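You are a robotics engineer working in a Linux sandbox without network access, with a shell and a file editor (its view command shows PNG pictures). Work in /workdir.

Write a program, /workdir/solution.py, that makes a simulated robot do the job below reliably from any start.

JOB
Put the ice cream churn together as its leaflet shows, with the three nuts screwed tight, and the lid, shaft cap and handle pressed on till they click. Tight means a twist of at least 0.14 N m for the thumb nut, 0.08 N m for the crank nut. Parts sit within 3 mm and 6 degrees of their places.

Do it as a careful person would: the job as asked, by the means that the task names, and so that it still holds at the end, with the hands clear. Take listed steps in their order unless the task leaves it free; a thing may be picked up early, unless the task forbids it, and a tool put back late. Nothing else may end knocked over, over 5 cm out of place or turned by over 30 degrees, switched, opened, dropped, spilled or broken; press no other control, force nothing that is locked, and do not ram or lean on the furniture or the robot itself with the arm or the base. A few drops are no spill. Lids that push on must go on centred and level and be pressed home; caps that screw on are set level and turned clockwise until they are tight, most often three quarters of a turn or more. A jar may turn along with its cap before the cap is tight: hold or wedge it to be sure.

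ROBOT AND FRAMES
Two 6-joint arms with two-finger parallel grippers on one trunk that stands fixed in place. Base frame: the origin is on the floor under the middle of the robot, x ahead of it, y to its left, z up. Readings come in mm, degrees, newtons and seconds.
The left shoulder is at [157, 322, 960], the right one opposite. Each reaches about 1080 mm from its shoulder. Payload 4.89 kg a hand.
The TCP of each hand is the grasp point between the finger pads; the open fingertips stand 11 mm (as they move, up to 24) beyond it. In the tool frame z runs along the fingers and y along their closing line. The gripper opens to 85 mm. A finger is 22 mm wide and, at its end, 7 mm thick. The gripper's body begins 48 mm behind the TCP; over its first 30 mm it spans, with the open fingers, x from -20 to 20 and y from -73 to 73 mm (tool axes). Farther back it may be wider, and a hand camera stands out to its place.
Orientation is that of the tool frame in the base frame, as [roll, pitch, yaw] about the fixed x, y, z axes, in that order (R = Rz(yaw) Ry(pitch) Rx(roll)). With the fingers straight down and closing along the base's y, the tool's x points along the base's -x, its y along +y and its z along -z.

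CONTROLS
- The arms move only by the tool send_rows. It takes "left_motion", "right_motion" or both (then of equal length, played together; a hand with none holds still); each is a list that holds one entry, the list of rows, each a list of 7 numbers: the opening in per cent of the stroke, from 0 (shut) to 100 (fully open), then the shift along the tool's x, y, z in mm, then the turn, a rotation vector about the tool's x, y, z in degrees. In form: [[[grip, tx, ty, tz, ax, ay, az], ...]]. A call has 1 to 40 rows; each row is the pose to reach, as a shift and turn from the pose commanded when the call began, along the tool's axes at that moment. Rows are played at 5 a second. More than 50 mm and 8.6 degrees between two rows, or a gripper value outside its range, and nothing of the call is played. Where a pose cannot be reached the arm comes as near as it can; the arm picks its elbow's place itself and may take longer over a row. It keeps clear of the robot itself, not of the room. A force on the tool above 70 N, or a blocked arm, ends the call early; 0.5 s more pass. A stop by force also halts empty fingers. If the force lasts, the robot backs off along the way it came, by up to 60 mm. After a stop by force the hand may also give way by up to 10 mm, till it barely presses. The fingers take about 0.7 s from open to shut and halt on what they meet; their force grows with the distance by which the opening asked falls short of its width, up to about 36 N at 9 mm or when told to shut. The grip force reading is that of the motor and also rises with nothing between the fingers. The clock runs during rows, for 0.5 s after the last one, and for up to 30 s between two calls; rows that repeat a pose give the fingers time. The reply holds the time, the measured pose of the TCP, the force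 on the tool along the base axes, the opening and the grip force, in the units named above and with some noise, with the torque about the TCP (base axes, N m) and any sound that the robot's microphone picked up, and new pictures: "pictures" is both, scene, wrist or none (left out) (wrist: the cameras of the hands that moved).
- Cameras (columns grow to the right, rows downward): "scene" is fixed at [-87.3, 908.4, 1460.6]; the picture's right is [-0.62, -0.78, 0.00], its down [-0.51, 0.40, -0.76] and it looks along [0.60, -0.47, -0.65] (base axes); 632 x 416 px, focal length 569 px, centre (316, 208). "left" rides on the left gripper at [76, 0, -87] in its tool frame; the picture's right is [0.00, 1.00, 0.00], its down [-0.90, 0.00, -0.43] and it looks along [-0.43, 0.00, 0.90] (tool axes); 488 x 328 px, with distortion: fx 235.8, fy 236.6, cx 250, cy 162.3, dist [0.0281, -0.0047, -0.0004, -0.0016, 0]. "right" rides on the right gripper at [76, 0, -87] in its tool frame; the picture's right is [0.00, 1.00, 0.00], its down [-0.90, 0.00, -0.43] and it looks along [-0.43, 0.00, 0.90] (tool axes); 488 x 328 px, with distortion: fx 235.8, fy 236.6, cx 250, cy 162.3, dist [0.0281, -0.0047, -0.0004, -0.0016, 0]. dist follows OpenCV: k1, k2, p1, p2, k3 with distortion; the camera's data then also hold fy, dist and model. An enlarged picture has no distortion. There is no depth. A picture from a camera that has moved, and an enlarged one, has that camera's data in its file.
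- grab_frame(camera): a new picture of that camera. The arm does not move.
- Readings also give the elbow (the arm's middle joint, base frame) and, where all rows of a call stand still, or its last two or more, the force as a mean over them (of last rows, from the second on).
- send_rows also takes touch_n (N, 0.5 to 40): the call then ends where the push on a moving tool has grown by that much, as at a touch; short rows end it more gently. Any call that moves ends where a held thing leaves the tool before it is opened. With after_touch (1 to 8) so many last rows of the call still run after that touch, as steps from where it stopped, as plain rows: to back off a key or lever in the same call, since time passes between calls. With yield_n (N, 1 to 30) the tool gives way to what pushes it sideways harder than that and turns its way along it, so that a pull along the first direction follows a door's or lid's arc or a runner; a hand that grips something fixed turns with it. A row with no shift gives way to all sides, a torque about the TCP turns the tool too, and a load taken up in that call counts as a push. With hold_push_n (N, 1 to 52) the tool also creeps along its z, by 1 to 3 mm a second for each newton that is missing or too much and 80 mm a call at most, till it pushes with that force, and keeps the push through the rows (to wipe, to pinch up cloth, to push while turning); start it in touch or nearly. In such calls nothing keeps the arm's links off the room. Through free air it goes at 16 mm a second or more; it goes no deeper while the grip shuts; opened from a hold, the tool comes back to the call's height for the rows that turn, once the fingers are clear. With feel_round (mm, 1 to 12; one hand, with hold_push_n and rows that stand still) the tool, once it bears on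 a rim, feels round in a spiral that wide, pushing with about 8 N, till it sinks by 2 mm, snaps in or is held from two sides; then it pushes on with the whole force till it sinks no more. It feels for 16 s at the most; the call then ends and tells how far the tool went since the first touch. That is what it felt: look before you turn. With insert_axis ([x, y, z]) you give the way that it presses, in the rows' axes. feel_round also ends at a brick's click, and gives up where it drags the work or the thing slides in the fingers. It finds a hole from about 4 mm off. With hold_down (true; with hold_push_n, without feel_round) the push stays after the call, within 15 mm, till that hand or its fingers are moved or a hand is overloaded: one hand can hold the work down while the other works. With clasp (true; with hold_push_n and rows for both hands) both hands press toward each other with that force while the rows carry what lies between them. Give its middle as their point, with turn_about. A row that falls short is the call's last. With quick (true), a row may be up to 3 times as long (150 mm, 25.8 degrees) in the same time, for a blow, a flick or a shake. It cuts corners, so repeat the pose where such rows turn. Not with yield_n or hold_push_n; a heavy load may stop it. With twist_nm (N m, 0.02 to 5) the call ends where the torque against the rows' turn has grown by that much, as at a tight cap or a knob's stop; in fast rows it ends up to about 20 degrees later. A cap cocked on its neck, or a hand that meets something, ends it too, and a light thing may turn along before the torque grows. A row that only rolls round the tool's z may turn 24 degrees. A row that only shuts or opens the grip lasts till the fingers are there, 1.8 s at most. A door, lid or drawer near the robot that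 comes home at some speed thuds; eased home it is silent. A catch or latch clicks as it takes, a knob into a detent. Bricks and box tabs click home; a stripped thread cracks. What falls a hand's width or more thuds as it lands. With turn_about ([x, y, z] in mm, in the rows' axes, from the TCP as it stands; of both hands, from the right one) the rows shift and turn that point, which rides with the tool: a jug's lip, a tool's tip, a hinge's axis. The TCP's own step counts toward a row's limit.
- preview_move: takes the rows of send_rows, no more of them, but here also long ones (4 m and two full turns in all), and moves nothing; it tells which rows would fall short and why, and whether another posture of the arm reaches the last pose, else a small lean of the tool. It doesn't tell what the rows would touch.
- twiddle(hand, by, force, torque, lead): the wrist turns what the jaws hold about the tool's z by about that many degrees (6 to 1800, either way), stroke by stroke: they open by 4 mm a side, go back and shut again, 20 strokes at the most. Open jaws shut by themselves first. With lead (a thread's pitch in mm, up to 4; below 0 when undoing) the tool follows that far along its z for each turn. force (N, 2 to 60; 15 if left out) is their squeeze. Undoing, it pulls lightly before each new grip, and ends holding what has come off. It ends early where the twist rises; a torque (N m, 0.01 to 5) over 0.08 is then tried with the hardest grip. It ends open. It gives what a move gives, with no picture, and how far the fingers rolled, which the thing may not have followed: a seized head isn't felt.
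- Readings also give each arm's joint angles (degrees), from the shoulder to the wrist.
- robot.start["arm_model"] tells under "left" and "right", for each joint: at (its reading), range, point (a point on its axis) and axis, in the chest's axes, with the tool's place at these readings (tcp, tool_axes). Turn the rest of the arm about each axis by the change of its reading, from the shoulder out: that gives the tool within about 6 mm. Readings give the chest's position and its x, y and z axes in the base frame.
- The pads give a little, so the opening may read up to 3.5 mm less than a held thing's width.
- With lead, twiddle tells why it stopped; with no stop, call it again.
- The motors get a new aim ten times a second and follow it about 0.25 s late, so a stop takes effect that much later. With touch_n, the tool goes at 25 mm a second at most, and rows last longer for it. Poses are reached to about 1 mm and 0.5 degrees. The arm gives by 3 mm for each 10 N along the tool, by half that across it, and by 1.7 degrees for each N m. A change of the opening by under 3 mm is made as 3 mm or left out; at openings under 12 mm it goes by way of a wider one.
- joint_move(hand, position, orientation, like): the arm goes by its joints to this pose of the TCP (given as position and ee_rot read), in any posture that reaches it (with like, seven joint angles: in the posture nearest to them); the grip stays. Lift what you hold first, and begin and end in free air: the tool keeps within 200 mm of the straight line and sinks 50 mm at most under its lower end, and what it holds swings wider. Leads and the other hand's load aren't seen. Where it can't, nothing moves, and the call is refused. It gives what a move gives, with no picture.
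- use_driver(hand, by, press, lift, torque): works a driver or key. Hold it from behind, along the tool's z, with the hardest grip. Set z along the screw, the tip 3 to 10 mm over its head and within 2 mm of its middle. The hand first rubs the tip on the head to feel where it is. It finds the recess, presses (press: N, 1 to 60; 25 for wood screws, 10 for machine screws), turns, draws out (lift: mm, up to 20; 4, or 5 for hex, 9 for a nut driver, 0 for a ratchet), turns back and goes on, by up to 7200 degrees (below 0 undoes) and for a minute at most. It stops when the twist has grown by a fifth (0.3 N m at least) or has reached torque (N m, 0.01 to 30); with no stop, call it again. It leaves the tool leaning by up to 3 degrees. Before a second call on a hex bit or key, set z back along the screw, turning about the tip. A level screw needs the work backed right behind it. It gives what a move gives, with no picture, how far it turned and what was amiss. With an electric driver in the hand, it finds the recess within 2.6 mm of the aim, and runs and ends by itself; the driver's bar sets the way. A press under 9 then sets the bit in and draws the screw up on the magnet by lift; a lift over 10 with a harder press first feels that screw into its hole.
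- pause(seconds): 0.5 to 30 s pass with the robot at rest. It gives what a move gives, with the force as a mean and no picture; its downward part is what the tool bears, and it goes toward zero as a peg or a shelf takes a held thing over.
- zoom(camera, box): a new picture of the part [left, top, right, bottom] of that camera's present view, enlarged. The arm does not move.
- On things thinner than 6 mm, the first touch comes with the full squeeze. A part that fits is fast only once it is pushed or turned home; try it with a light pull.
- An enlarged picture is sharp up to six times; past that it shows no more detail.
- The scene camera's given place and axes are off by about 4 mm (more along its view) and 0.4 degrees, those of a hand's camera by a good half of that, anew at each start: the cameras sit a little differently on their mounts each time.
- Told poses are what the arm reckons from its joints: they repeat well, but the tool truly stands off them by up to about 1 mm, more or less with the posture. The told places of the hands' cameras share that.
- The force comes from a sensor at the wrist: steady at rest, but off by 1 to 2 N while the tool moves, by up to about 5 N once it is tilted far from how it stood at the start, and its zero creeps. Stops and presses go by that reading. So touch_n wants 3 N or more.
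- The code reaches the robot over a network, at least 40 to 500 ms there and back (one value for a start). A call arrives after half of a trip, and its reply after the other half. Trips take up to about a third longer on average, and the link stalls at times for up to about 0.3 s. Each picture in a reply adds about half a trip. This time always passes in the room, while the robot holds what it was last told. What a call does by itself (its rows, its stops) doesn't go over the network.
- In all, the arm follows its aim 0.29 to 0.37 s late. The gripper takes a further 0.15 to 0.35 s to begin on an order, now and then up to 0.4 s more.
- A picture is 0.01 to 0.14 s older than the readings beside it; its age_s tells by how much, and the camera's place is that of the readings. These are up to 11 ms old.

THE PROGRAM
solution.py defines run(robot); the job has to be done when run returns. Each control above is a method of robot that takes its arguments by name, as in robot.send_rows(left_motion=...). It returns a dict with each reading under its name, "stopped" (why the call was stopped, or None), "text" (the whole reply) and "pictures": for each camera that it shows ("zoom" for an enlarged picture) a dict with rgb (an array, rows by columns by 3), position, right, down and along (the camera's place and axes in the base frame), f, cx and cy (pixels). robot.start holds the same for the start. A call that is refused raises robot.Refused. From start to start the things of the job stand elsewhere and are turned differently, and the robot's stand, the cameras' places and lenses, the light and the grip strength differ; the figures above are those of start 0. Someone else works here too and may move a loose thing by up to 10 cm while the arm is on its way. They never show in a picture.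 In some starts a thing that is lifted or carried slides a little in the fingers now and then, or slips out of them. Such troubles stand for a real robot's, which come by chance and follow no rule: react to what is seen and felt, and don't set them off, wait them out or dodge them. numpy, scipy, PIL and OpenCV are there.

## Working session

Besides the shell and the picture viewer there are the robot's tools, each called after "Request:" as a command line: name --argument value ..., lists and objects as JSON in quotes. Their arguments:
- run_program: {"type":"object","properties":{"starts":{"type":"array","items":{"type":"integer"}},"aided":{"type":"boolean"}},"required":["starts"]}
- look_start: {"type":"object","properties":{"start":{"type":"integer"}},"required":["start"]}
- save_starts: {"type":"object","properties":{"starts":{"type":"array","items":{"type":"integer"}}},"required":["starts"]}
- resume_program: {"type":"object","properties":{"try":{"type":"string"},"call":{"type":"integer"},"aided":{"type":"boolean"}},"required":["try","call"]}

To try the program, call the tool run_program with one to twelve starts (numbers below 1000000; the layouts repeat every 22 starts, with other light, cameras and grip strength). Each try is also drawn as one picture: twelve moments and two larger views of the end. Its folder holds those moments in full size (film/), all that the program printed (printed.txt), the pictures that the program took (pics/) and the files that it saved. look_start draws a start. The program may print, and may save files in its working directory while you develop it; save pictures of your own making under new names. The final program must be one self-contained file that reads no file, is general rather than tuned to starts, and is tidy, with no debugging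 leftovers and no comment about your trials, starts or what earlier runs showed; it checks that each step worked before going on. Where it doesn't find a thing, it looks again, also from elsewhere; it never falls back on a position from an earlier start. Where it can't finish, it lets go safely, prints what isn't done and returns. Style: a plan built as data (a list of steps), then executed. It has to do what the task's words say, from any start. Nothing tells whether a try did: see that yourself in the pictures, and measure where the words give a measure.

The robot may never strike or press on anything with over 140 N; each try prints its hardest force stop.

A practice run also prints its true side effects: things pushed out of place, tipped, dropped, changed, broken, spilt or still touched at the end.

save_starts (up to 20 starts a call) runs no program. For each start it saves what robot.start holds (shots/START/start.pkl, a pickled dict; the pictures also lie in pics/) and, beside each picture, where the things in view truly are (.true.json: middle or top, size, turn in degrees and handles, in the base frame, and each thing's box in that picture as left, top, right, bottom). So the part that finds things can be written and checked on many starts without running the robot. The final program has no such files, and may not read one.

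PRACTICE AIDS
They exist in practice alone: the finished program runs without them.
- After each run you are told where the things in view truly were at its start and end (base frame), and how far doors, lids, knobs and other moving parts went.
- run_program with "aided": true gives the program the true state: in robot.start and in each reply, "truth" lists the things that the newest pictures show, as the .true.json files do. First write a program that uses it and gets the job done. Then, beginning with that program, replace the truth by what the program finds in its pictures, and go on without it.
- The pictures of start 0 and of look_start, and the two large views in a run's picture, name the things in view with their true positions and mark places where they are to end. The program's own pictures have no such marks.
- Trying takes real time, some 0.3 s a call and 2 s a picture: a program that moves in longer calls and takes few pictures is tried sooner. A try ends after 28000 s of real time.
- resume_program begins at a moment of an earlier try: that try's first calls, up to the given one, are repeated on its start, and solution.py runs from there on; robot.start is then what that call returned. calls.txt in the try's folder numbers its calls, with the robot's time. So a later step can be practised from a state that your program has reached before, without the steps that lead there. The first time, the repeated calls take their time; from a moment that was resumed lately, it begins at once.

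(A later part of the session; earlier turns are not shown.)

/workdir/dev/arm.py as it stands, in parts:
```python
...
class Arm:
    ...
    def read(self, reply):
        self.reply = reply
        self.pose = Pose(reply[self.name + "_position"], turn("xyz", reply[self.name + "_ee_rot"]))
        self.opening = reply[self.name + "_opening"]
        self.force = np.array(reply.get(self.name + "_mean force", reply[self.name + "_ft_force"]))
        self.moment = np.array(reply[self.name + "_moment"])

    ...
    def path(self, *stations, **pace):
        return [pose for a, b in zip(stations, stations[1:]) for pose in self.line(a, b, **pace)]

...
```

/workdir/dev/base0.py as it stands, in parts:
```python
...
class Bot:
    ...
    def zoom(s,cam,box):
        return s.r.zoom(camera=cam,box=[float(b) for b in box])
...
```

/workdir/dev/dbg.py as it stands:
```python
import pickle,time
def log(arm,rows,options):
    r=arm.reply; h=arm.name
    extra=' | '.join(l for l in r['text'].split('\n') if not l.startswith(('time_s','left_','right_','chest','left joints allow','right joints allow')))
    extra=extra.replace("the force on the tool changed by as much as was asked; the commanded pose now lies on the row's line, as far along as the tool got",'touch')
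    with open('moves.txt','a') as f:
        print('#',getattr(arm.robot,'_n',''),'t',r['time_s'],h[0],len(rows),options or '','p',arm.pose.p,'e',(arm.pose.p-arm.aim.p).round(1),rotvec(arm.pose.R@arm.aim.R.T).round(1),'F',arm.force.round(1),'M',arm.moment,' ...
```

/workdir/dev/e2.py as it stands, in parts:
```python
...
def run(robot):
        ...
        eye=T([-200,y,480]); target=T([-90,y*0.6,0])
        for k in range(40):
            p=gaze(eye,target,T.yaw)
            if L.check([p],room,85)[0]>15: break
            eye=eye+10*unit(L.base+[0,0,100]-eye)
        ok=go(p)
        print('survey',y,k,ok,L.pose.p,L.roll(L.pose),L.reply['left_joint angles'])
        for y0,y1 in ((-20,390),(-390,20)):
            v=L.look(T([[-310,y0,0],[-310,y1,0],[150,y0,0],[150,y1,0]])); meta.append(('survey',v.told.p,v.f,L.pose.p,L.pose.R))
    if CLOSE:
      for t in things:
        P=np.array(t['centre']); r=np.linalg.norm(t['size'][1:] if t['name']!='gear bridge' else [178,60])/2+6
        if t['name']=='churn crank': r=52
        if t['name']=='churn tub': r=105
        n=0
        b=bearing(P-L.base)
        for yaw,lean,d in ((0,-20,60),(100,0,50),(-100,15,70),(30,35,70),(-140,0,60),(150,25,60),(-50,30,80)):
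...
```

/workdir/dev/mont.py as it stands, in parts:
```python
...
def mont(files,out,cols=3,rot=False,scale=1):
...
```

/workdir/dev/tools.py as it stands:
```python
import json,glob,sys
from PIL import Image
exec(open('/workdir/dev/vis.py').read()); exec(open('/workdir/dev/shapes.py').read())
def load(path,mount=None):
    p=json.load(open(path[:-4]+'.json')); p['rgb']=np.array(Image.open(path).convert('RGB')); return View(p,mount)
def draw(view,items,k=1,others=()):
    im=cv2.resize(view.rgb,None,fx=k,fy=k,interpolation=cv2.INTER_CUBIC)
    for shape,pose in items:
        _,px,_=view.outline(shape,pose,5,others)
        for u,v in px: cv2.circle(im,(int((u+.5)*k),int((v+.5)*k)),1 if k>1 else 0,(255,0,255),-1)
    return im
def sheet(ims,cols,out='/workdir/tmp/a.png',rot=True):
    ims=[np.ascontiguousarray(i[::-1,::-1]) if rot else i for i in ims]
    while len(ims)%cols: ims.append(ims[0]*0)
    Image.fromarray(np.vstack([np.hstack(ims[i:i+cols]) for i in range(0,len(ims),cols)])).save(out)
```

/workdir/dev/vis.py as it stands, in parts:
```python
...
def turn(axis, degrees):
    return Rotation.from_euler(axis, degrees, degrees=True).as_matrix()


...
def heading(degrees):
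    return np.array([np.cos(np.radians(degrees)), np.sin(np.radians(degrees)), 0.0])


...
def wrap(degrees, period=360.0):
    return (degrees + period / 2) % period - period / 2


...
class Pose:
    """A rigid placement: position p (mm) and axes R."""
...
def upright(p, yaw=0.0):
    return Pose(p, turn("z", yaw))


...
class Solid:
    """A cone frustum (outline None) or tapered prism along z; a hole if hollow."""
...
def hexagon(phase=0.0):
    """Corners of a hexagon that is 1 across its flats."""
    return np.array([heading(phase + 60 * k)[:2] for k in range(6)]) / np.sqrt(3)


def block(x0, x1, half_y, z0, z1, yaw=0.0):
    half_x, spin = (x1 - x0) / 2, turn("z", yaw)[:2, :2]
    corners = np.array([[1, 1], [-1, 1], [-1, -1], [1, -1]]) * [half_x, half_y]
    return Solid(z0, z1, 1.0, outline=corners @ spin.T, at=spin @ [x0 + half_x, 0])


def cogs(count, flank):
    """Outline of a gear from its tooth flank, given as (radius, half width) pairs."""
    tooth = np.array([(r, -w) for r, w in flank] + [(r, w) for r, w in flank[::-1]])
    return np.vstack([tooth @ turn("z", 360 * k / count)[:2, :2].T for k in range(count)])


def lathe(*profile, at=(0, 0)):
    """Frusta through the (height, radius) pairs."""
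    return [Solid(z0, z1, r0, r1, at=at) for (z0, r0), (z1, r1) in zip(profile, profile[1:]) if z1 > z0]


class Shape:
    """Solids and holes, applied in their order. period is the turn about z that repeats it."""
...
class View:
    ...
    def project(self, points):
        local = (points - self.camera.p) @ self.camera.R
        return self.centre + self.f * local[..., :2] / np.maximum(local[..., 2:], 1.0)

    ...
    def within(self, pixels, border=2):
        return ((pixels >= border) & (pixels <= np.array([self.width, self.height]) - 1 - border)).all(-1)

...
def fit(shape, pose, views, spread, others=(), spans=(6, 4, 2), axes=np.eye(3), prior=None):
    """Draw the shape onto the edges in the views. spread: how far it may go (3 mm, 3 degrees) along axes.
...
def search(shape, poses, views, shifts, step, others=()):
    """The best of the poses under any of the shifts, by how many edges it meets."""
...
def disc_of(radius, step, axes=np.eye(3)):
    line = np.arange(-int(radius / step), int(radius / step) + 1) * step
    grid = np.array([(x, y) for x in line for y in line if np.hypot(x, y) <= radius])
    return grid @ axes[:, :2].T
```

```bash
cd /workdir; head -5 solution.py; grep -n "CLOSE" solution.py; cat dev/fitdims.py; cat dev/mont.py; ls runs/007_start0/pics | head -60; ls start0/pics
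```

```text
import cv2
import numpy as np
from scipy.spatial.transform import Rotation

UP = np.array([0.0, 0.0, 1.0])
622:    if CLOSE:
638:CLOSE=False
exec(open('/workdir/dev/tools.py').read())
import time
F=sorted(glob.glob('runs/007_start0/pics/*zoom.png'))
names=['tub','canister','dasher','bridge','large gear','small gear','crank','lid','thumb nut','thumb nut','cap','crank nut','handle']
init=[(596,285,-115),(602,532,0),(703.5,650,-78),(426,439,-105),(491,603,-76),(522,443,-133),(405+26.5*.848,94+26.5*.53,-148),(482,711,0),(675,739,0),(582,416,0),(376,713,0),(558,118,0),(463,212,0)]
S=make_shapes(DIMS); ims=[]
for i,(n,(x,y,a)) in enumerate(zip(names,init)):
    if n=='handle' or i==9: continue
    for f in F[2*i:2*i+2]:
        t=time.time(); v=load(f); p=upright([x,y,740],a)
        p,s=search(S[n],[p],[v],disc_of(8,1),1)
        p,q=fit(S[n],p,[v],[5,5,3,.01,.01,5 if S[n].period else .01])
        print(n,p.p.round(2),round(p.yaw,1),round(s,2),round(q,2),round(time.time()-t,2))
        ims.append(draw(v,[(S[n],p)]))
sheet(ims[:12],4); sheet(ims[12:],4,'tmp/b.png')
import sys,glob
from PIL import Image, ImageDraw
def mont(files,out,cols=3,rot=False,scale=1):
    ims=[Image.open(f).convert('RGB') for f in files]
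    if rot: ims=[i.rotate(180) for i in ims]
    if scale!=1: ims=[i.resize((int(i.width*scale),int(i.height*scale)),Image.LANCZOS) for i in ims]
    w=max(i.width for i in ims);h=max(i.height for i in ims)
    W=Image.new('RGB',(w*cols,h*((len(ims)+cols-1)//cols)))
    for j,im in enumerate(ims):
        ImageDraw.Draw(im).text((3,3),files[j].split('/')[-1][:-4],fill=(255,255,0))
        W.paste(im,((j%cols)*w,(j//cols)*h))
    W.save(out)
if __name__=='__main__':
    a=sys.argv[1:]; cols=3;rot=False;scale=1
    while a[0].startswith('-'):
        o=a.pop(0)
        if o=='-r': rot=True
        elif o[1]=='c': cols=int(o[2:])
        elif o[1]=='s': scale=float(o[2:])
    mont(a[1:],a[0],cols,rot,scale)
000_left.json
000_left.png
000_right.json
000_right.png
000_scene.json
000_scene.png
002_zoom.json
002_zoom.png
005_zoom.json
005_zoom.png
008_zoom.json
008_zoom.png
011_zoom.json
011_zoom.png
016_zoom.json
016_zoom.png
019_zoom.json
019_zoom.png
024_zoom.json
024_zoom.png
026_zoom.json
026_zoom.png
031_zoom.json
031_zoom.png
034_zoom.json
034_zoom.png
037_zoom.json
037_zoom.png
040_zoom.json
040_zoom.png
045_zoom.json
045_zoom.png
048_zoom.json
048_zoom.png
053_zoom.json
053_zoom.png
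055_zoom.json
055_zoom.png
059_zoom.json
059_zoom.png
062_zoom.json
062_zoom.png
067_zoom.json
067_zoom.png
069_zoom.json
069_zoom.png
074_zoom.json
074_zoom.png
077_zoom.json
077_zoom.png
082_zoom.json
082_zoom.png
084_zoom.json
084_zoom.png
090_zoom.json
090_zoom.png
093_zoom.json
093_zoom.png
000_left.json
000_left.png
000_right.json
000_right.png
000_scene.json
000_scene.png
```

View /workdir/start0/pics/000_scene.png

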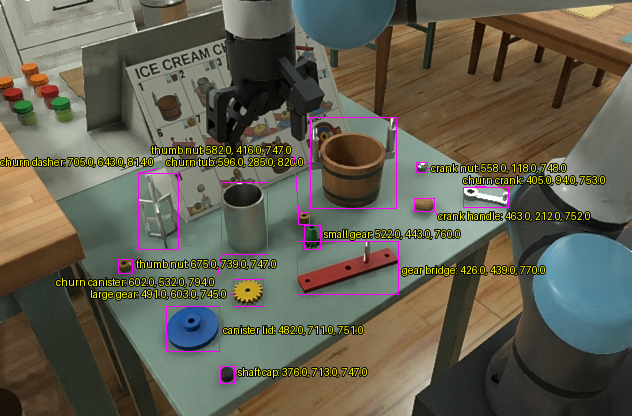

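```bash
cd /workdir; sed -i 's/\[150,y0,0\],\[150,y1,0\]/[260,y0,0],[260,y1,0]/' dev/e2.py; cat dev/vis.py dev/shapes.py dev/find.py dev/arm.py dev/dbg.py dev/e2.py > solution.py; echo "CLOSE=True" >> solution.py; python -c "import ast;ast.parse(open('solution.py').read())"; python - <<'E'
import json
for n in (0,4):
    d=json.load(open(f'/workdir/shots/{n}/pics/000_scene.true.json')) if False else None
import glob
print(glob.glob('/workdir/shots/0/pics/*'))
E
```

```text
['/workdir/shots/0/pics/000_scene.png', '/workdir/shots/0/pics/000_left.json', '/workdir/shots/0/pics/000_left.png', '/workdir/shots/0/pics/000_scene.json', '/workdir/shots/0/pics/000_scene.true.json', '/workdir/shots/0/pics/000_right.true.json', '/workdir/shots/0/pics/000_right.png', '/workdir/shots/0/pics/000_left.true.json', '/workdir/shots/0/pics/000_right.json']
```

Request:
run_program --starts '[0,3]' --aided true

```text
start 0: the program ran to its end; ended at 173 s after 104 calls; force stops 0; side effects: none; picture: runs/013_start0/film.png
truly, at the start (base frame, mm): churn tub middle [596.0, 285.0, 820.0], turned -115.0 degrees; churn canister middle [602.0, 532.0, 794.0], turned 4.0 degrees; churn dasher middle [705.0, 643.0, 814.0], turned 12.0 degrees; gear bridge middle [426.0, 439.0, 770.0], turned -105.0 degrees; large gear middle [491.0, 603.0, 745.0], turned -76.0 degrees; small gear middle [522.0, 443.0, 760.0], turned -133.0 degrees; churn crank middle [405.0, 94.0, 753.0], turned -148.0 degrees; canister lid middle [482.0, 711.0, 751.0], turned 81.0 degrees; thumb nut middle [675.0, 739.0, 747.0], turned 8.0 degrees; thumb nut middle [582.0, 416.0, 747.0], turned 84.0 degrees; shaft cap middle [376.0, 713.0, 747.0], turned -59.0 degrees; crank nut middle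 [558.0, 118.0, 748.0], turned 1.0 degrees; crank handle middle [463.0, 212.0, 752.0], turned -45.0 degrees
truly, at the end (base frame, mm): churn tub middle [596.0, 285.0, 820.0], turned -115.0 degrees; churn canister middle [602.0, 532.0, 794.0], turned 4.0 degrees; churn dasher middle [705.0, 643.0, 814.0], turned 12.0 degrees; gear bridge middle [426.0, 439.0, 770.0], turned -105.0 degrees; large gear middle [491.0, 603.0, 745.0], turned -76.0 degrees; small gear middle [522.0, 443.0, 760.0], turned -133.0 degrees; churn crank middle [405.0, 94.0, 753.0], turned -148.0 degrees; canister lid middle [482.0, 711.0, 751.0], turned 81.0 degrees; thumb nut middle [675.0, 739.0, 747.0], turned 8.0 degrees; thumb nut middle [582.0, 416.0, 747.0], turned 84.0 degrees; shaft cap middle [376.0, 713.0, 747.0], turned -59.0 degrees; crank nut middle [558.0, 118.0, 748.0], turned 1.0 degrees; crank handle middle [463.0, 212.0, 752.0], turned -45.0 degrees; churn leaflet middle [806.0, 385.0, 873.0], turned -90.0 degrees
survey 240 0 True [ 514.3  636.6 1134. ] -47.310301243523696 [-44.5, 2.6, 0.0, 87.2, 81.6, 83.0, -47.4]
survey 0 0 True [ 514.9  415.8 1131.8] -16.438650031154825 [-16.5, -7.5, 0.0, 98.5, 90.6, 90.1, -16.4]
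survey -240 0 True [ 514.7  195.5 1134.2] 18.94706685499834 [15.9, 3.1, 0.0, 87.7, 87.0, 100.2, 19.0]
churn tub 4 25.2 29.89888572692871
churn canister 4 37.9 44.850553035736084
churn dasher 4 50.7 59.56045651435852
gear bridge 4 62.5 72.87033772468567
large gear 4 76.2 89.13635802268982
small gear 4 90.3 104.78484153747559
churn crank 4 104.5 120.76255750656128
canister lid 4 119.1 137.0965552330017
thumb nut 0 119.1 137.12217807769775
thumb nut 3 129.4 149.25765657424927
shaft cap 4 141.7 159.974835395813
crank nut 4 157.7 170.83859729766846
crank handle 4 172.3 180.9729835987091
real 180.97407293319702

start 3: the program ran to its end; ended at 185 s after 108 calls; force stops 0; side effects: none; picture: runs/013_start3/film.png
truly, at the start (base frame, mm): churn tub middle [695.0, 30.0, 820.0], turned -135.0 degrees; churn canister middle [600.0, 150.0, 794.0], turned 89.0 degrees; churn dasher middle [826.0, 129.0, 814.0], turned 30.0 degrees; gear bridge middle [572.0, -91.0, 770.0], turned 147.0 degrees; large gear middle [695.0, 206.0, 745.0], turned 20.0 degrees; small gear middle [525.0, -201.0, 760.0], turned 40.0 degrees; churn crank middle [366.0, -100.0, 753.0], turned -74.0 degrees; canister lid middle [928.0, 178.0, 751.0], turned -45.0 degrees; thumb nut middle [851.0, 313.0, 747.0], turned -151.0 degrees; thumb nut middle [477.0, 80.0, 747.0], turned 167.0 degrees; shaft cap middle [746.0, 339.0, 747.0], turned 5.0 degrees; crank nut middle [507.0, -140.0, 748.0], turned 124.0 degrees; crank handle middle [429.0, -29.0, 752.0], turned -149.0 degrees; churn leaflet middle [853.0, -156.0, 873.0], turned -136.0 degrees
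truly, at the end (base frame, mm): churn tub middle [695.0, 30.0, 820.0], turned -135.0 degrees; churn canister middle [600.0, 150.0, 794.0], turned 89.0 degrees; churn dasher middle [826.0, 129.0, 814.0], turned 30.0 degrees; gear bridge middle [572.0, -91.0, 770.0], turned 147.0 degrees; large gear middle [695.0, 206.0, 745.0], turned 20.0 degrees; small gear middle [525.0, -201.0, 760.0], turned 40.0 degrees; churn crank middle [366.0, -100.0, 753.0], turned -74.0 degrees; canister lid middle [928.0, 178.0, 751.0], turned -45.0 degrees; thumb nut middle [851.0, 313.0, 747.0], turned -151.0 degrees; thumb nut middle [477.0, 80.0, 747.0], turned 167.0 degrees; shaft cap middle [746.0, 339.0, 747.0], turned 5.0 degrees; crank nut middle [507.0, -140.0, 748.0], turned 124.0 degrees; crank handle middle [429.0, -29.0, 752.0], turned -149.0 degrees
survey 240 1 True [ 801.6  235.  1133.2] -46.130992888203956 [1.6, 45.5, 0.0, 25.9, 64.8, 82.7, -46.2]
survey 0 0 True [ 653.7   77.4 1132.8] -26.357268725517812 [18.9, 25.5, 0.0, 59.8, 85.0, 90.4, -26.3]
survey -240 0 True [ 496.9  -78.  1133.8] -1.403126894693492 [41.1, 22.9, 0.0, 64.2, 87.1, 101.1, -1.4]
churn tub 4 25.1 30.09392547607422
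churn canister 4 38.4 45.51959180831909
churn dasher 4 51.9 60.75743651390076
gear bridge 4 64.8 76.11455655097961
large gear 4 81.3 94.9719762802124
small gear 4 96.8 112.72862505912781
churn crank 4 109.9 128.58160877227783
canister lid 1 113.8 133.63887763023376
thumb nut 4 128.4 149.9625597000122
thumb nut 4 143.1 162.0150122642517
shaft cap 4 156.8 171.27941513061523
crank nut 4 171.4 181.37402725219727
crank handle 4 183.9 190.08472228050232
real 190.08569979667664
```

```bash
cd /workdir; ls -la --time-style=full-iso runs/013_start0/ runs/013_start3/; python - <<'E'
import pickle,glob
for s in (0,3):
    meta,things,tp,ty=pickle.load(open(f'/workdir/runs/013_start{s}/meta.pkl','rb'))
    F=sorted(glob.glob(f'/workdir/runs/013_start{s}/pics/*zoom.png'))
    print(len(meta),len(F))
    for t in things: print(t)
E
```

```text
runs/013_start0/:
total 1744
drwxr-xr-x  4 agent agent    4096 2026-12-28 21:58:43.974212952 +0000 .
drwxr-xr-x 17 agent agent    4096 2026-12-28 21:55:35.238206054 +0000 ..
-rw-r--r--  1 agent agent    1847 1970-01-01 00:00:00.000000000 +0000 calls.txt
drwxr-xr-x  2 agent agent    4096 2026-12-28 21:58:43.938212951 +0000 film
-rw-r--r--  1 agent agent 1696776 1970-01-01 00:00:00.000000000 +0000 film.png
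-rw-r--r--  1 agent agent   13692 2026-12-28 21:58:37.315187126 +0000 meta.pkl
-rw-r--r--  1 agent agent    7222 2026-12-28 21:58:36.698740192 +0000 moves.txt
drwxr-xr-x  2 agent agent    4096 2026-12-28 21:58:37.302682146 +0000 pics
-rw-r--r--  1 agent agent     820 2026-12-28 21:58:37.315187126 +0000 printed.txt
-rw-r--r--  1 agent agent   34894 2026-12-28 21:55:35.239681708 +0000 solution.py

runs/013_start3/:
total 1736
drwxr-xr-x  4 agent agent    4096 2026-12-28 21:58:52.974213281 +0000 .
drwxr-xr-x 17 agent agent    4096 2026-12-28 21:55:35.238206054 +0000 ..
-rw-r--r--  1 agent agent    1927 1970-01-01 00:00:00.000000000 +0000 calls.txt
drwxr-xr-x  2 agent agent    4096 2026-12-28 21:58:52.958213280 +0000 film
-rw-r--r--  1 agent agent 1688891 1970-01-01 00:00:00.000000000 +0000 film.png
-rw-r--r--  1 agent agent   14150 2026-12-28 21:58:46.428293532 +0000 meta.pkl
-rw-r--r--  1 agent agent    7614 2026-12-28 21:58:45.830213020 +0000 moves.txt
drwxr-xr-x  2 agent agent    4096 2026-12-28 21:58:46.415265273 +0000 pics
-rw-r--r--  1 agent agent     820 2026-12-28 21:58:46.428293532 +0000 printed.txt
-rw-r--r--  1 agent agent   34894 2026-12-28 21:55:35.240641548 +0000 solution.py
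53 53
{'name': 'churn tub', 'centre': [596.0, 285.0, 820.0], 'size': [168.0, 126.0, 160.0], 'yaw': -115.0, 'tilt': 0, 'foot_top_z': [740.0, 900.0]}
{'name': 'churn canister', 'centre': [602.0, 532.0, 794.0], 'size': [72.0, 72.0, 108.0], 'yaw': 4.0, 'tilt': 0, 'foot_top_z': [740.0, 848.0]}
{'name': 'churn dasher', 'centre': [705.0, 643.0, 814.0], 'size': [57.0, 50.0, 149.0], 'yaw': 12.0, 'tilt': 0, 'foot_top_z': [740.0, 889.0]}
{'name': 'gear bridge', 'centre': [426.0, 439.0, 770.0], 'size': [178.0, 34.0, 60.0], 'yaw': -105.0, 'tilt': 0, 'foot_top_z': [740.0, 800.0]}
{'name': 'large gear', 'centre': [491.0, 603.0, 745.0], 'size': [49.0, 49.0, 10.0], 'yaw': -76.0, 'tilt': 0, 'foot_top_z': [740.0, 750.0]}
{'name': 'small gear', 'centre': [522.0, 443.0, 760.0], 'size': [28.0, 29.0, 40.0], 'yaw': -133.0, 'tilt': 0, 'foot_top_z': [740.0, 780.0]}
{'name': 'churn crank', 'centre': [405.0, 94.0, 753.0], 'size': [88.0, 29.0, 27.0], 'yaw': -148.0, 'tilt': 0, 'foot_top_z': [740.0, 767.0]}
{'name': 'canister lid', 'centre': [482.0, 711.0, 751.0], 'size': [80.0, 80.0, 23.0], 'yaw': 81.0, 'tilt': 0, 'foot_top_z': [740.0, 763.0]}
{'name': 'thumb nut', 'centre': [675.0, 739.0, 747.0], 'size': [21.0, 21.0, 14.0], 'yaw': 8.0, 'tilt': 0, 'foot_top_z': [740.0, 754.0]}
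{'name': 'thumb nut', 'centre': [582.0, 416.0, 747.0], 'size': [21.0, 21.0, 14.0], 'yaw': 84.0, 'tilt': 0, 'foot_top_z': [740.0, 754.0]}
{'name': 'shaft cap', 'centre': [376.0, 713.0, 747.0], 'size': [20.0, 20.0, 14.0], 'yaw': -59.0, 'tilt': 0, 'foot_top_z': [740.0, 754.0]}
{'name': 'crank nut', 'centre': [558.0, 118.0, 748.0], 'size': [22.0, 22.0, 16.0], 'yaw': 1.0, 'tilt': 0, 'foot_top_z': [740.0, 756.0]}
{'name': 'crank handle', 'centre': [463.0, 212.0, 752.0], 'size': [26.0, 26.0, 37.0], 'yaw': -45.0, 'tilt': 82, 'foot_top_z': [732.0, 773.0]}
55 55
{'name': 'churn tub', 'centre': [695.0, 30.0, 820.0], 'size': [168.0, 126.0, 160.0], 'yaw': -135.0, 'tilt': 0, 'foot_top_z': [740.0, 900.0]}
{'name': 'churn canister', 'centre': [600.0, 150.0, 794.0], 'size': [72.0, 72.0, 108.0], 'yaw': 89.0, 'tilt': 0, 'foot_top_z': [740.0, 848.0]}
{'name': 'churn dasher', 'centre': [826.0, 129.0, 814.0], 'size': [57.0, 50.0, 149.0], 'yaw': 30.0, 'tilt': 0, 'foot_top_z': [740.0, 889.0]}
{'name': 'gear bridge', 'centre': [572.0, -91.0, 770.0], 'size': [178.0, 34.0, 60.0], 'yaw': 147.0, 'tilt': 0, 'foot_top_z': [740.0, 800.0]}
{'name': 'large gear', 'centre': [695.0, 206.0, 745.0], 'size': [49.0, 49.0, 10.0], 'yaw': 20.0, 'tilt': 0, 'foot_top_z': [740.0, 750.0]}
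{'name': 'small gear', 'centre': [525.0, -201.0, 760.0], 'size': [28.0, 29.0, 40.0], 'yaw': 40.0, 'tilt': 0, 'foot_top_z': [740.0, 780.0]}
{'name': 'churn crank', 'centre': [366.0, -100.0, 753.0], 'size': [88.0, 29.0, 27.0], 'yaw': -74.0, 'tilt': 0, 'foot_top_z': [740.0, 767.0]}
{'name': 'canister lid', 'centre': [928.0, 178.0, 751.0], 'size': [80.0, 80.0, 23.0], 'yaw': -45.0, 'tilt': 0, 'foot_top_z': [740.0, 763.0]}
{'name': 'thumb nut', 'centre': [851.0, 313.0, 747.0], 'size': [21.0, 21.0, 14.0], 'yaw': -151.0, 'tilt': 0, 'foot_top_z': [740.0, 754.0]}
{'name': 'thumb nut', 'centre': [477.0, 80.0, 747.0], 'size': [21.0, 21.0, 14.0], 'yaw': 167.0, 'tilt': 0, 'foot_top_z': [740.0, 754.0]}
{'name': 'shaft cap', 'centre': [746.0, 339.0, 747.0], 'size': [20.0, 20.0, 14.0], 'yaw': 5.0, 'tilt': 0, 'foot_top_z': [740.0, 754.0]}
{'name': 'crank nut', 'centre': [507.0, -140.0, 748.0], 'size': [22.0, 22.0, 16.0], 'yaw': 124.0, 'tilt': 0, 'foot_top_z': [740.0, 756.0]}
{'name': 'crank handle', 'centre': [429.0, -29.0, 752.0], 'size': [26.0, 26.0, 37.0], 'yaw': -149.0, 'tilt': 82, 'foot_top_z': [732.0, 773.0]}
```

```bash
cd /workdir; python - <<'E'
import pickle,glob,sys
sys.path.insert(0,'dev')
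from mont import mont
for s in (0,3):
    meta,things,tp,ty=pickle.load(open(f'/workdir/runs/013_start{s}/meta.pkl','rb'))
    F=sorted(glob.glob(f'/workdir/runs/013_start{s}/pics/*zoom.png'))
    sel=[f for f,m in zip(F,meta) if m[0] in('small gear','churn crank','crank nut','crank handle')]
    mont(sel,f'tmp/c{s}.png',4,True,0.85)
E
```

```text
(no output)
```

View /workdir/tmp/c0.png

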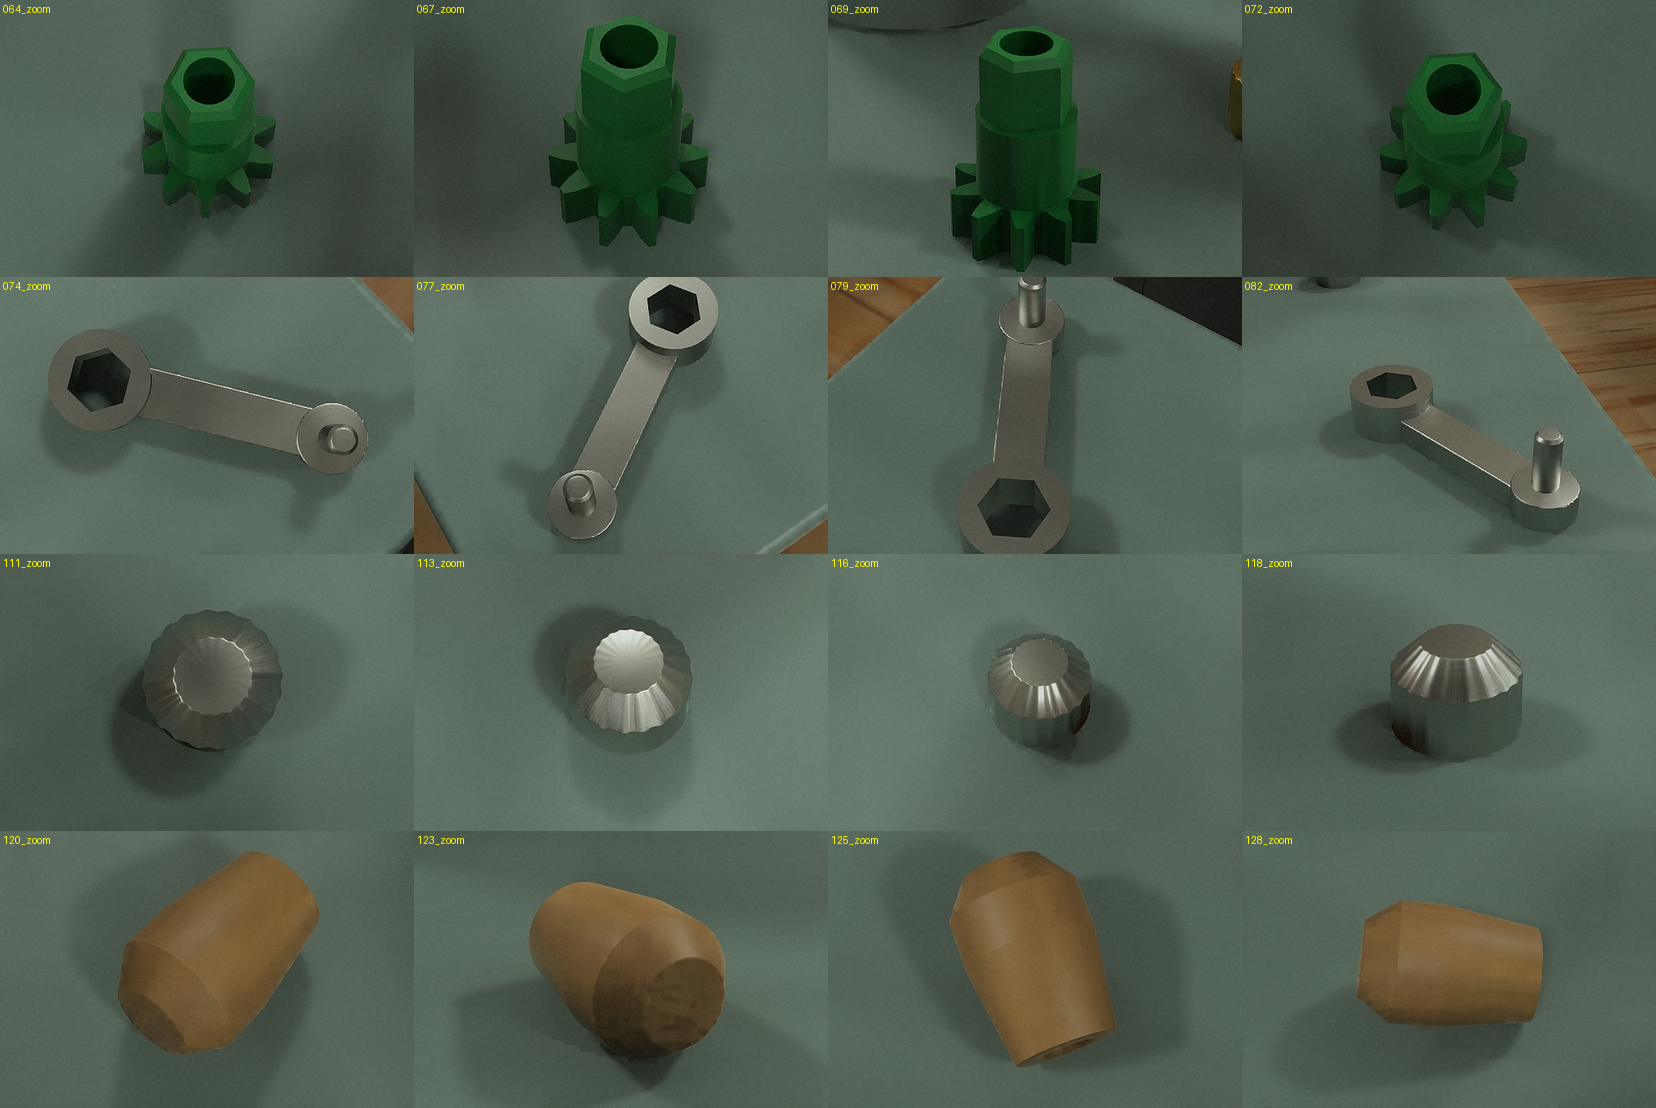

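```bash
cd /workdir; python - <<'E'
import pickle,glob,sys
sys.path.insert(0,'dev')
from mont import mont
s=3
meta,things,tp,ty=pickle.load(open(f'/workdir/runs/013_start{s}/meta.pkl','rb'))
F=sorted(glob.glob(f'/workdir/runs/013_start{s}/pics/*zoom.png'))
sel=[f for f,m in zip(F,meta) if m[0] in('churn tub','churn canister','churn dasher','gear bridge')]
mont(sel,f'tmp/c{s}.png',4,True,0.85)
E
```

```text
(no output)
```

View /workdir/tmp/c3.png

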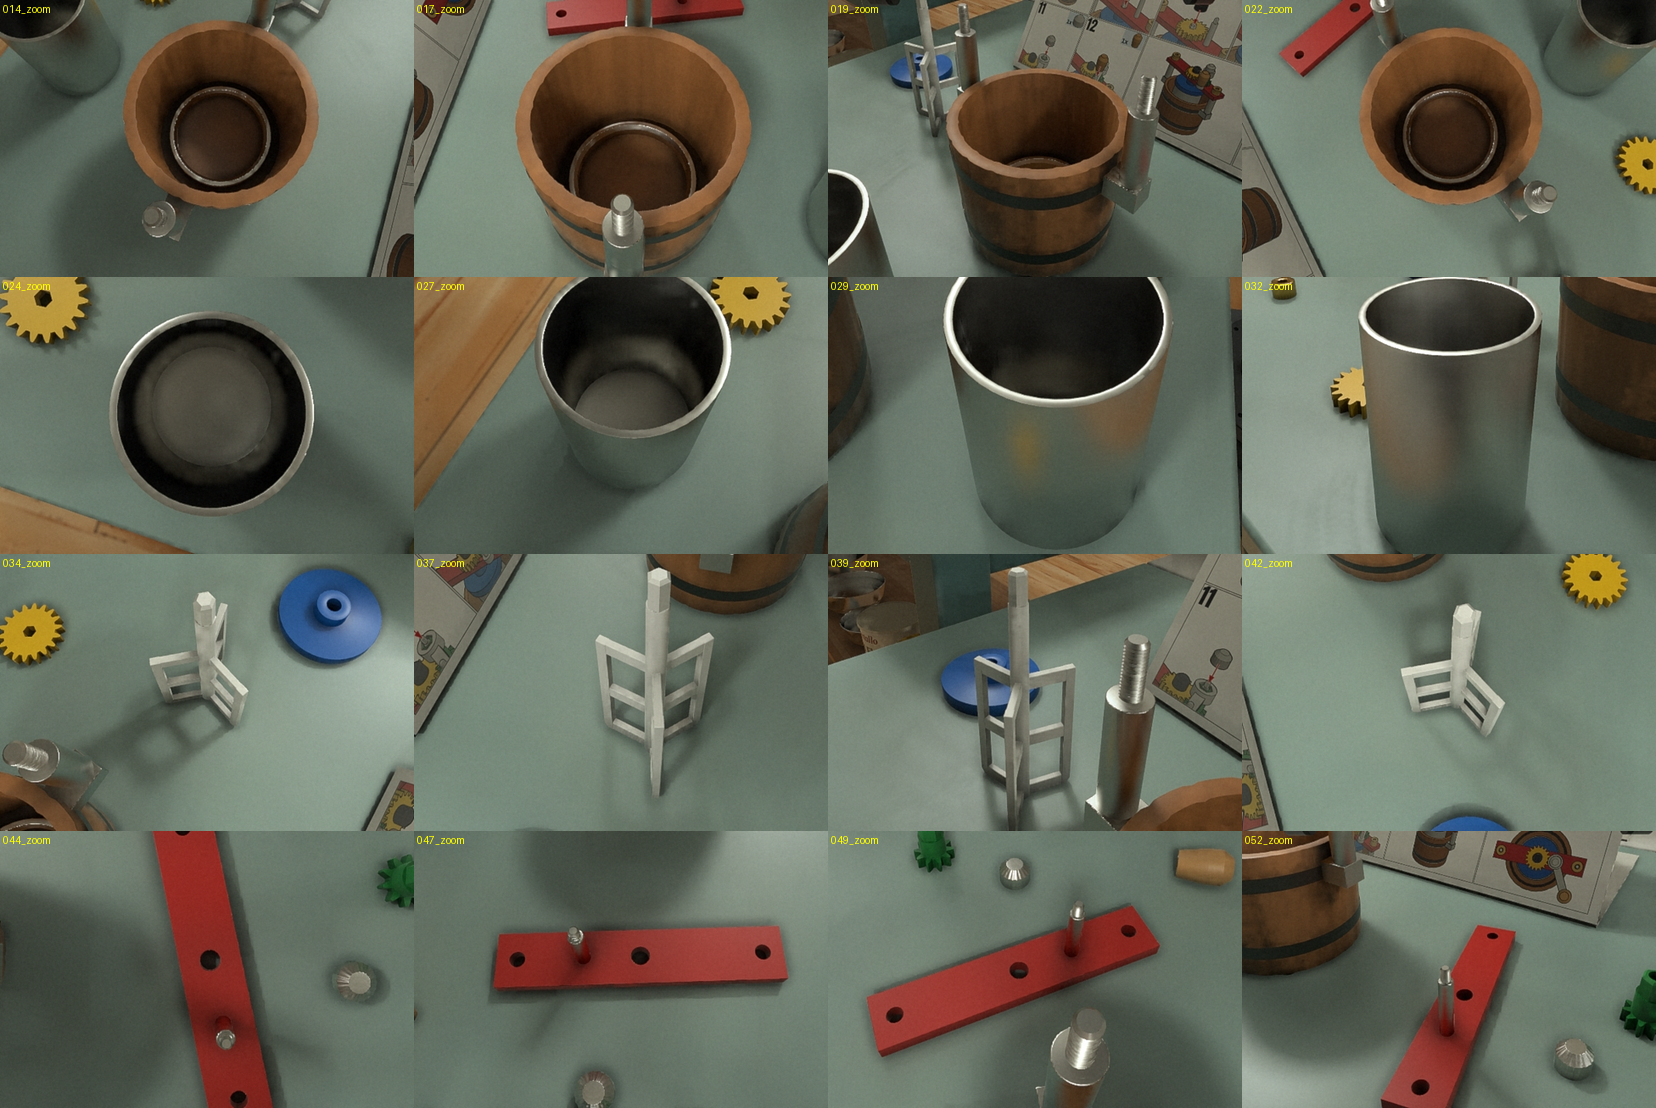

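```bash
cd /workdir; cat > dev/shapes.py <<'E'

def make_shapes(D):
    posts = [s for x in (-D['postx'], D['postx']) for s in lathe((D['post0'], D['postr']), (D['posth'], D['postr']), (D['posth'], D['studr']), (D['studc'], D['studr']), (160, D['studtip']), at=(x, 0))]
    lugs = [block(D['lug0'], D['lug1'], D['lugw'], D['lugz'], D['post0'], yaw) for yaw in (0, 180)]
    return {
    "tub": lambda: Shape([*lathe((0, D['tubfoot']), (D['tubh'], D['tubr'])), Solid(12, D['tubh'], D['tubin0'], D['tubin'], hollow=True), Solid(12, D['ringh'], D['ringr']), Solid(12, D['ringh'], D['ringin'], hollow=True), *posts, *lugs], 180),
    "canister": lambda: Shape([Solid(0, D['canh'], D['canr']), Solid(4, D['canh'], D['canin'], hollow=True)]),
    "dasher": lambda: Shape([Solid(0, D['dsh'], D['shaft']), Solid(D['dsh'], D['dch'], D['dhex'], outline=hexagon(D['dph'])), Solid(D['dch'], D['dtop'], D['dhex'], D['dhex2'], outline=hexagon(D['dph'])),
                     *[block(x0, x1, D['bw'], z0, z1, 120 * k) for k in range(3)
                       for x0, x1, z0, z1 in ((D['bin'], D['bout'], 0, D['bh']), (4, D['bin'], D['b0'], D['b1']), (4, D['bin'], D['b2'], D['b3']), (4, D['bin'], D['b4'], D['bh']))]], 120),
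    "lid": lambda: Shape([*lathe((0, D['lidr']), (D['lidh'], D['lidr']), (D['lidh'], D['hubr']), (D['lidtop'], D['hubr'])), Solid(0, D['lidtop'], D['lidhole'], hollow=True)]),
    "bridge": lambda: Shape([block(-D['brl'], D['brl'], D['brw'], 0, D['brh']), *[Solid(0, D['brh'], r, at=(x, 0), hollow=True) for x, r in ((-D['brx'], D['brhole']), (0, D['brmid']), (D['brx'], D['brhole']))],
                     *lathe((D['brh'], D['pinr']), (D['pinh'], D['pinr']), (D['pinh'], D['pinr2']), (D['pinc'], D['pinr2']), (D['pintop'], D['pintip']), at=(D['pinx'], 0))], 360),
    "thumb nut": lambda: Shape([Solid(0, D['nuth'], D['nutr']), Solid(0, D['nuth'], D['nuthole'], hollow=True)]),
    "large gear": lambda: Shape([Solid(0, D['gh'], 1, outline=cogs(18, [(D['g0'], D['gw0']), (D['g1'], D['gw1']), (D['g2'], D['gw2'])])), Solid(0, D['gh'], D['ghex'], outline=hexagon(D['gph']), hollow=True)], 60),
    "cap": lambda: Shape(lathe((0, D['capr']), (D['caph'], D['capr']), (D['capz'], D['captop']))),
    "small gear": lambda: Shape([Solid(0, D['sgh'], 1, outline=cogs(10, [(D['s0'], D['sw0']), (D['s1'], D['sw1']), (D['s2'], D['sw2'])])), Solid(D['sgh'], D['shub'], D['shubr']),
                         Solid(D['shub'], D['sch'], D['shex'], outline=hexagon(D['sph'])), Solid(D['sch'], D['stop'], D['shex'], D['shex2'], outline=hexagon(D['sph'])), Solid(0, D['stop'], D['sbore'], hollow=True)], 180),
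    "crank": lambda: Shape([Solid(0, D['chubh'], D['chub']), block(D['chub'] - 2.5, D['cl'] - 6, D['cw'], D['ca0'], D['ca1']), Solid(0, D['chubh'], D['chex'], outline=hexagon(D['cph']), hollow=True),
                    *lathe((0, D['cend']), (D['cendh'], D['cend']), (D['cendh'], D['cpin']), (D['cpc'], D['cpin']), (D['cpt'], D['cpin2']), at=(D['cl'], 0))], 360),
    "crank nut": lambda: Shape(lathe((0, D['cnr']), (D['cnh'], D['cnr']), (D['cnz'], D['cntop']))),
    "handle": lambda: Shape([*lathe((0, D['h0']), (D['hz1'], D['h1']), (D['hz2'], D['h2']), (D['hz3'], D['h3'])), Solid(0, 16, D['hbore'], hollow=True)]),
    }
DIMS = dict(postx=76, posth=138, studc=158.5, post0=82, postr=8, studr=4, studtip=2.8, lug0=60, lug1=85, lugw=9, lugz=68, tubfoot=56, tubh=100, tubr=63, tubin0=49, tubin=55, ringh=22, ringr=40.5, ringin=37.5,
  canh=108, canr=36, canin=33.5, dsh=132, dch=147.5, dtop=149, shaft=5, dhex=8, dhex2=6, dph=30, bw=1.5, bin=27, bout=31, bh=92, b0=2,b1=10,b2=42,b3=50,b4=85,
  lidr=40, lidh=11, hubr=13, lidtop=23, lidhole=5.7, brx=76, brl=89, brw=17, brh=10, brhole=4.8, brmid=5.6, pinr=4, pinh=51, pinr2=3, pinc=59, pintop=60, pintip=2, pinx=35, nuth=14, nutr=10.2, nuthole=4.4, gh=10, g0=19.4, gw0=2.2, g1=22.5, gw1=1.5, g2=24.6, gw2=0.7, ghex=8.8, gph=30,
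  capr=10, caph=11, capz=14, captop=7, sgh=10, s0=9.2, sw0=2, s1=12.5, sw1=1.5, s2=14.6, sw2=0.6, shub=26, shubr=9, sch=38.5, stop=40, shex=14, shex2=12, sph=0, sbore=4.4, chubh=12, chub=13, cl=66, cw=6, ca0=0, ca1=7, chex=14.8, cph=30, cend=9, cendh=9, cpin=3.5, cpc=26, cpt=27, cpin2=2.5,
  cnr=10.7, cnh=10, cnz=16, cntop=6, h0=9.5, hz1=20, h1=12.3, hz2=30, h2=13, hz3=37, h3=8, hbore=4)
E
cat > dev/bundle.py <<'E'
exec(open('/workdir/dev/tools.py').read())
import pickle,time
from scipy.spatial import cKDTree
np.set_printoptions(suppress=True,precision=2,linewidth=200)
NAME={'churn tub':'tub','churn canister':'canister','churn dasher':'dasher','gear bridge':'bridge','churn crank':'crank','canister lid':'lid','shaft cap':'cap','crank handle':'handle'}
def truth_pose(t):
    n=NAME.get(t['name'],t['name']); p=np.array(t['centre'][:2]+[740.]); a=t['yaw']
    if n=='dasher': a-=90; p-=7.2*heading(a)
    if n=='crank': p-=31*heading(a)
    return n,upright(p,a)
def gather(run):
    meta,things,tp,ty=pickle.load(open(run+'/meta.pkl','rb'))
    F=sorted(glob.glob(run+'/pics/*zoom.png')); objs=[]
    for t in things:
        n,p=truth_pose(t); vs=[]
        for f,m in zip(F,meta):
            if m[0]!=t['name']: continue
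            v=load(f); 
            if v.within(v.project(np.array(t['centre'])),60): v.shift=np.zeros(3); vs.append(v)
        if vs: objs.append(dict(name=n,pose=p,truth=p,views=vs,t=t))
    return objs
E
cat > tmp/b1.py <<'E'
exec(open('/workdir/dev/bundle.py').read())
S={k:f() for k,f in make_shapes(DIMS).items()}
ims=[]
for s in (0,3):
  for o in gather(f'runs/013_start{s}'):
    n=o['name']; p=o['pose']
    if n=='handle':
        c=np.array(o['t']['centre'])
        cands=[Pose(c,turn('z',a)@turn('y',82))@Pose([0,0,-18.5]) for a in range(0,360,10)]
    elif n in('small gear',): cands=[p@upright([0,0,0],a) for a in range(0,36,4)]
    else: cands=[p]
    for v in o['views'][:4]:
        q,sc=search(S[n],cands,[v],disc_of(6,1),1)
        q,qq=fit(S[n],q,[v],[5,5,3,.01,.01,5 if S[n].period or n=='handle' else .01])
        print(s,n,(q.p-p.p),round(wrap(q.yaw-p.yaw),1),round(sc,2),round(qq,2))
        if s==3 and v is o['views'][-1] or s==3 and v is o['views'][0]: ims.append(draw(v,[(S[n],q)]))
sheet(ims[:12],4); sheet(ims[12:],4,'tmp/b.png')
E
python tmp/b1.py
```

```text
0 tub [ 0.76 -1.05 -1.85] 0.2 0.62 0.68
0 tub [ 0.22  1.99 -1.33] 0.1 0.6 0.6
0 tub [-2.41 -2.11 -1.46] 0.3 0.55 0.66
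0 tub [ 1.86 -0.11  0.24] 0.6 0.45 0.75
0 canister [ 1.03  0.09 -4.52] 0.0 0.53 0.68
0 canister [-0.89  2.59 -0.56] 0.0 0.53 0.68
0 canister [-1.09 -2.28 -0.14] -0.0 0.64 0.72
0 canister [1.91 1.97 0.21] -0.0 0.73 0.84
0 dasher [ 1.04 -0.35  0.56] 0.7 0.58 0.55
0 dasher [-0.07  0.08  3.78] 0.2 0.42 0.53
0 dasher [-1.56 -0.2  -0.35] 0.0 0.43 0.51
0 dasher [-2.12 -2.23 -0.51] -1.1 0.46 0.57
0 bridge [ 1.22 -0.64 -0.97] 0.1 0.66 0.94
0 bridge [-0.33  1.76 -0.87] 0.1 0.67 0.95
0 bridge [-1.1  -2.29 -1.04] 0.1 0.64 0.93
0 bridge [-1.74 -0.64 -0.92] 0.3 0.61 0.82
0 large gear [0.85 0.16 1.12] -0.1 0.75 0.98
0 large gear [-1.09  1.86  0.65] -0.1 0.56 0.75
0 large gear [-1.06 -1.51  0.8 ] -0.1 0.62 0.8
0 large gear [0.51 0.66 1.38] -0.1 0.59 0.81
0 small gear [-0.5   1.35  2.41] 18.3 0.47 0.53
0 small gear [-1.36 -0.12  1.71] 17.7 0.47 0.53
0 small gear [0.54 0.56 1.44] 17.6 0.53 0.52
0 small gear [-2.11  0.23  1.4 ] 17.7 0.46 0.5
0 crank [ 0.92 -0.69  2.67] -0.1 0.47 0.39
0 crank [2.05 0.59 1.52] 0.3 0.5 0.48
0 crank [-0.63  1.12  1.16] 0.3 0.45 0.4
0 crank [ 0.29 -0.14  1.06] 0.7 0.4 0.35
0 lid [ 0.85  0.75 -2.5 ] 0.0 0.75 0.97
0 lid [-1.87  2.59 -1.68] 0.0 0.69 0.9
0 lid [-0.33 -2.61 -1.17] -0.0 0.73 0.9
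0 lid [ 1.25  2.88 -0.  ] 0.0 0.73 0.91
0 thumb nut [-0.09  2.17  0.51] 0.0 0.65 0.84
0 thumb nut [-1.58 -1.71 -0.47] -0.0 0.45 0.59
0 thumb nut [ 1.11 -1.95 -0.64] -0.0 0.7 0.89
0 cap [ 1.23  1.08 -1.82] -0.0 0.75 0.89
0 cap [-2.53  2.62 -1.73] 0.0 0.71 0.83
0 cap [ 0.46 -2.53 -1.46] 0.0 0.7 0.87
0 cap [-1.71 -2.04 -1.98] 0.0 0.7 0.87
0 crank nut [ 0.81 -1.59  0.66] 0.0 0.61 0.67
0 crank nut [0.91 0.7  1.65] -0.0 0.5 0.42
0 crank nut [-0.16  0.78  4.05] 0.0 0.58 0.6
0 crank nut [-1.13 -0.64  2.59] 0.0 0.58 0.53
0 handle [16.69 11.31  9.34] -102.7 0.41 0.52
0 handle [19.37  8.21  9.93] -103.7 0.44 0.46
0 handle [13.26  9.72  8.46] -102.6 0.53 0.48
0 handle [15.13 11.07 10.31] -103.7 0.53 0.59
3 tub [1.98 1.2  1.83] 0.2 0.55 0.58
3 tub [-2.47  2.09  1.73] 0.1 0.55 0.65
3 tub [-0.72 -1.14  2.43] 0.5 0.39 0.7
3 tub [-1.98  2.95  1.6 ] 0.3 0.54 0.61
3 canister [-0.05 -1.44 -2.05] -0.0 0.59 0.66
3 canister [ 2.02  1.43 -0.11] 0.0 0.6 0.71
3 canister [-3.15  0.45  0.53] 0.0 0.69 0.66
3 canister [ 0.15 -1.32  1.78] 0.0 0.68 0.81
3 dasher [ 1.62 -0.06  1.69] -0.0 0.41 0.49
3 dasher [-3.25  0.59 -1.35] -0.9 0.41 0.38
3 dasher [-6.24 -3.14  2.74] -0.2 0.49 0.58
3 dasher [-0.51  2.17  3.6 ] -1.4 0.45 0.48
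3 bridge [-0.84 -2.84  2.03] -0.2 0.59 0.91
3 bridge [ 2.05 -0.51  2.21] -0.1 0.63 0.9
3 bridge [-2.54  1.59  1.72] -0.2 0.6 0.92
3 bridge [-0.64 -2.59  1.85] -0.4 0.61 0.82
3 large gear [1.08 1.26 3.5 ] 0.3 0.48 0.78
3 large gear [-2.55  2.27  3.36] 0.2 0.54 0.78
3 large gear [-1.66 -1.18  3.63] 0.1 0.33 0.41
3 large gear [-2.17  3.11  4.04] 0.3 0.55 0.83
3 small gear [ 1.32 -0.53  2.53] 17.2 0.5 0.39
3 small gear [-0.51  2.55  3.13] 17.4 0.44 0.46
3 small gear [-1.22 -1.27  2.33] 17.5 0.51 0.48
3 small gear [0.08 2.52 3.91] 17.7 0.43 0.5
3 crank [-1.28 -1.68  1.68] -0.1 0.54 0.45
3 crank [ 1.12 -0.42  2.39] 0.0 0.41 0.33
3 crank [-1.1   3.1   3.37] 0.6 0.43 0.39
3 crank [ 0.02 -1.95  1.07] -0.7 0.37 0.31
3 lid [-2.13 -0.32  1.35] 0.0 0.65 0.9
3 thumb nut [1.37 1.82 1.75] 0.0 0.64 0.79
3 thumb nut [-2.41  0.94  1.8 ] 0.0 0.71 0.69
3 thumb nut [ 0.94 -0.81  1.63] 0.0 0.72 0.72
3 thumb nut [-2.02  1.91  2.25] -0.0 0.66 0.82
3 thumb nut [-0.48 -2.09  1.05] -0.0 0.67 0.88
3 thumb nut [1.64 0.35 1.98] -0.0 0.64 0.64
3 thumb nut [-2.24  1.67  1.66] 0.0 0.72 0.85
3 thumb nut [-0.06 -1.78  1.46] -0.0 0.71 0.76
3 cap [ 0.84 -1.28  1.01] -0.0 0.76 0.88
3 cap [1.26 2.43 0.97] 0.0 0.67 0.67
3 cap [-2.84 -0.33  0.66] 0.0 0.75 0.86
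3 cap [ 1.66 -0.51  1.18] -0.0 0.71 0.89
3 crank nut [-0.86 -1.65  4.24] 0.0 0.56 0.68
3 crank nut [ 1.08 -0.98  5.43] -0.0 0.56 0.47
3 crank nut [-1.09  2.3   2.65] 0.0 0.56 0.48
3 crank nut [ 3.53 -3.22 -0.62] 0.0 0.51 0.37
3 handle [  5.9  -19.57  11.77] -101.8 0.46 0.42
3 handle [  8.29 -17.79  12.24] -101.6 0.44 0.5
3 handle [  4.6  -15.72  12.26] -102.3 0.43 0.47
3 handle [  8.37 -19.91  10.38] -101.1 0.44 0.39
```

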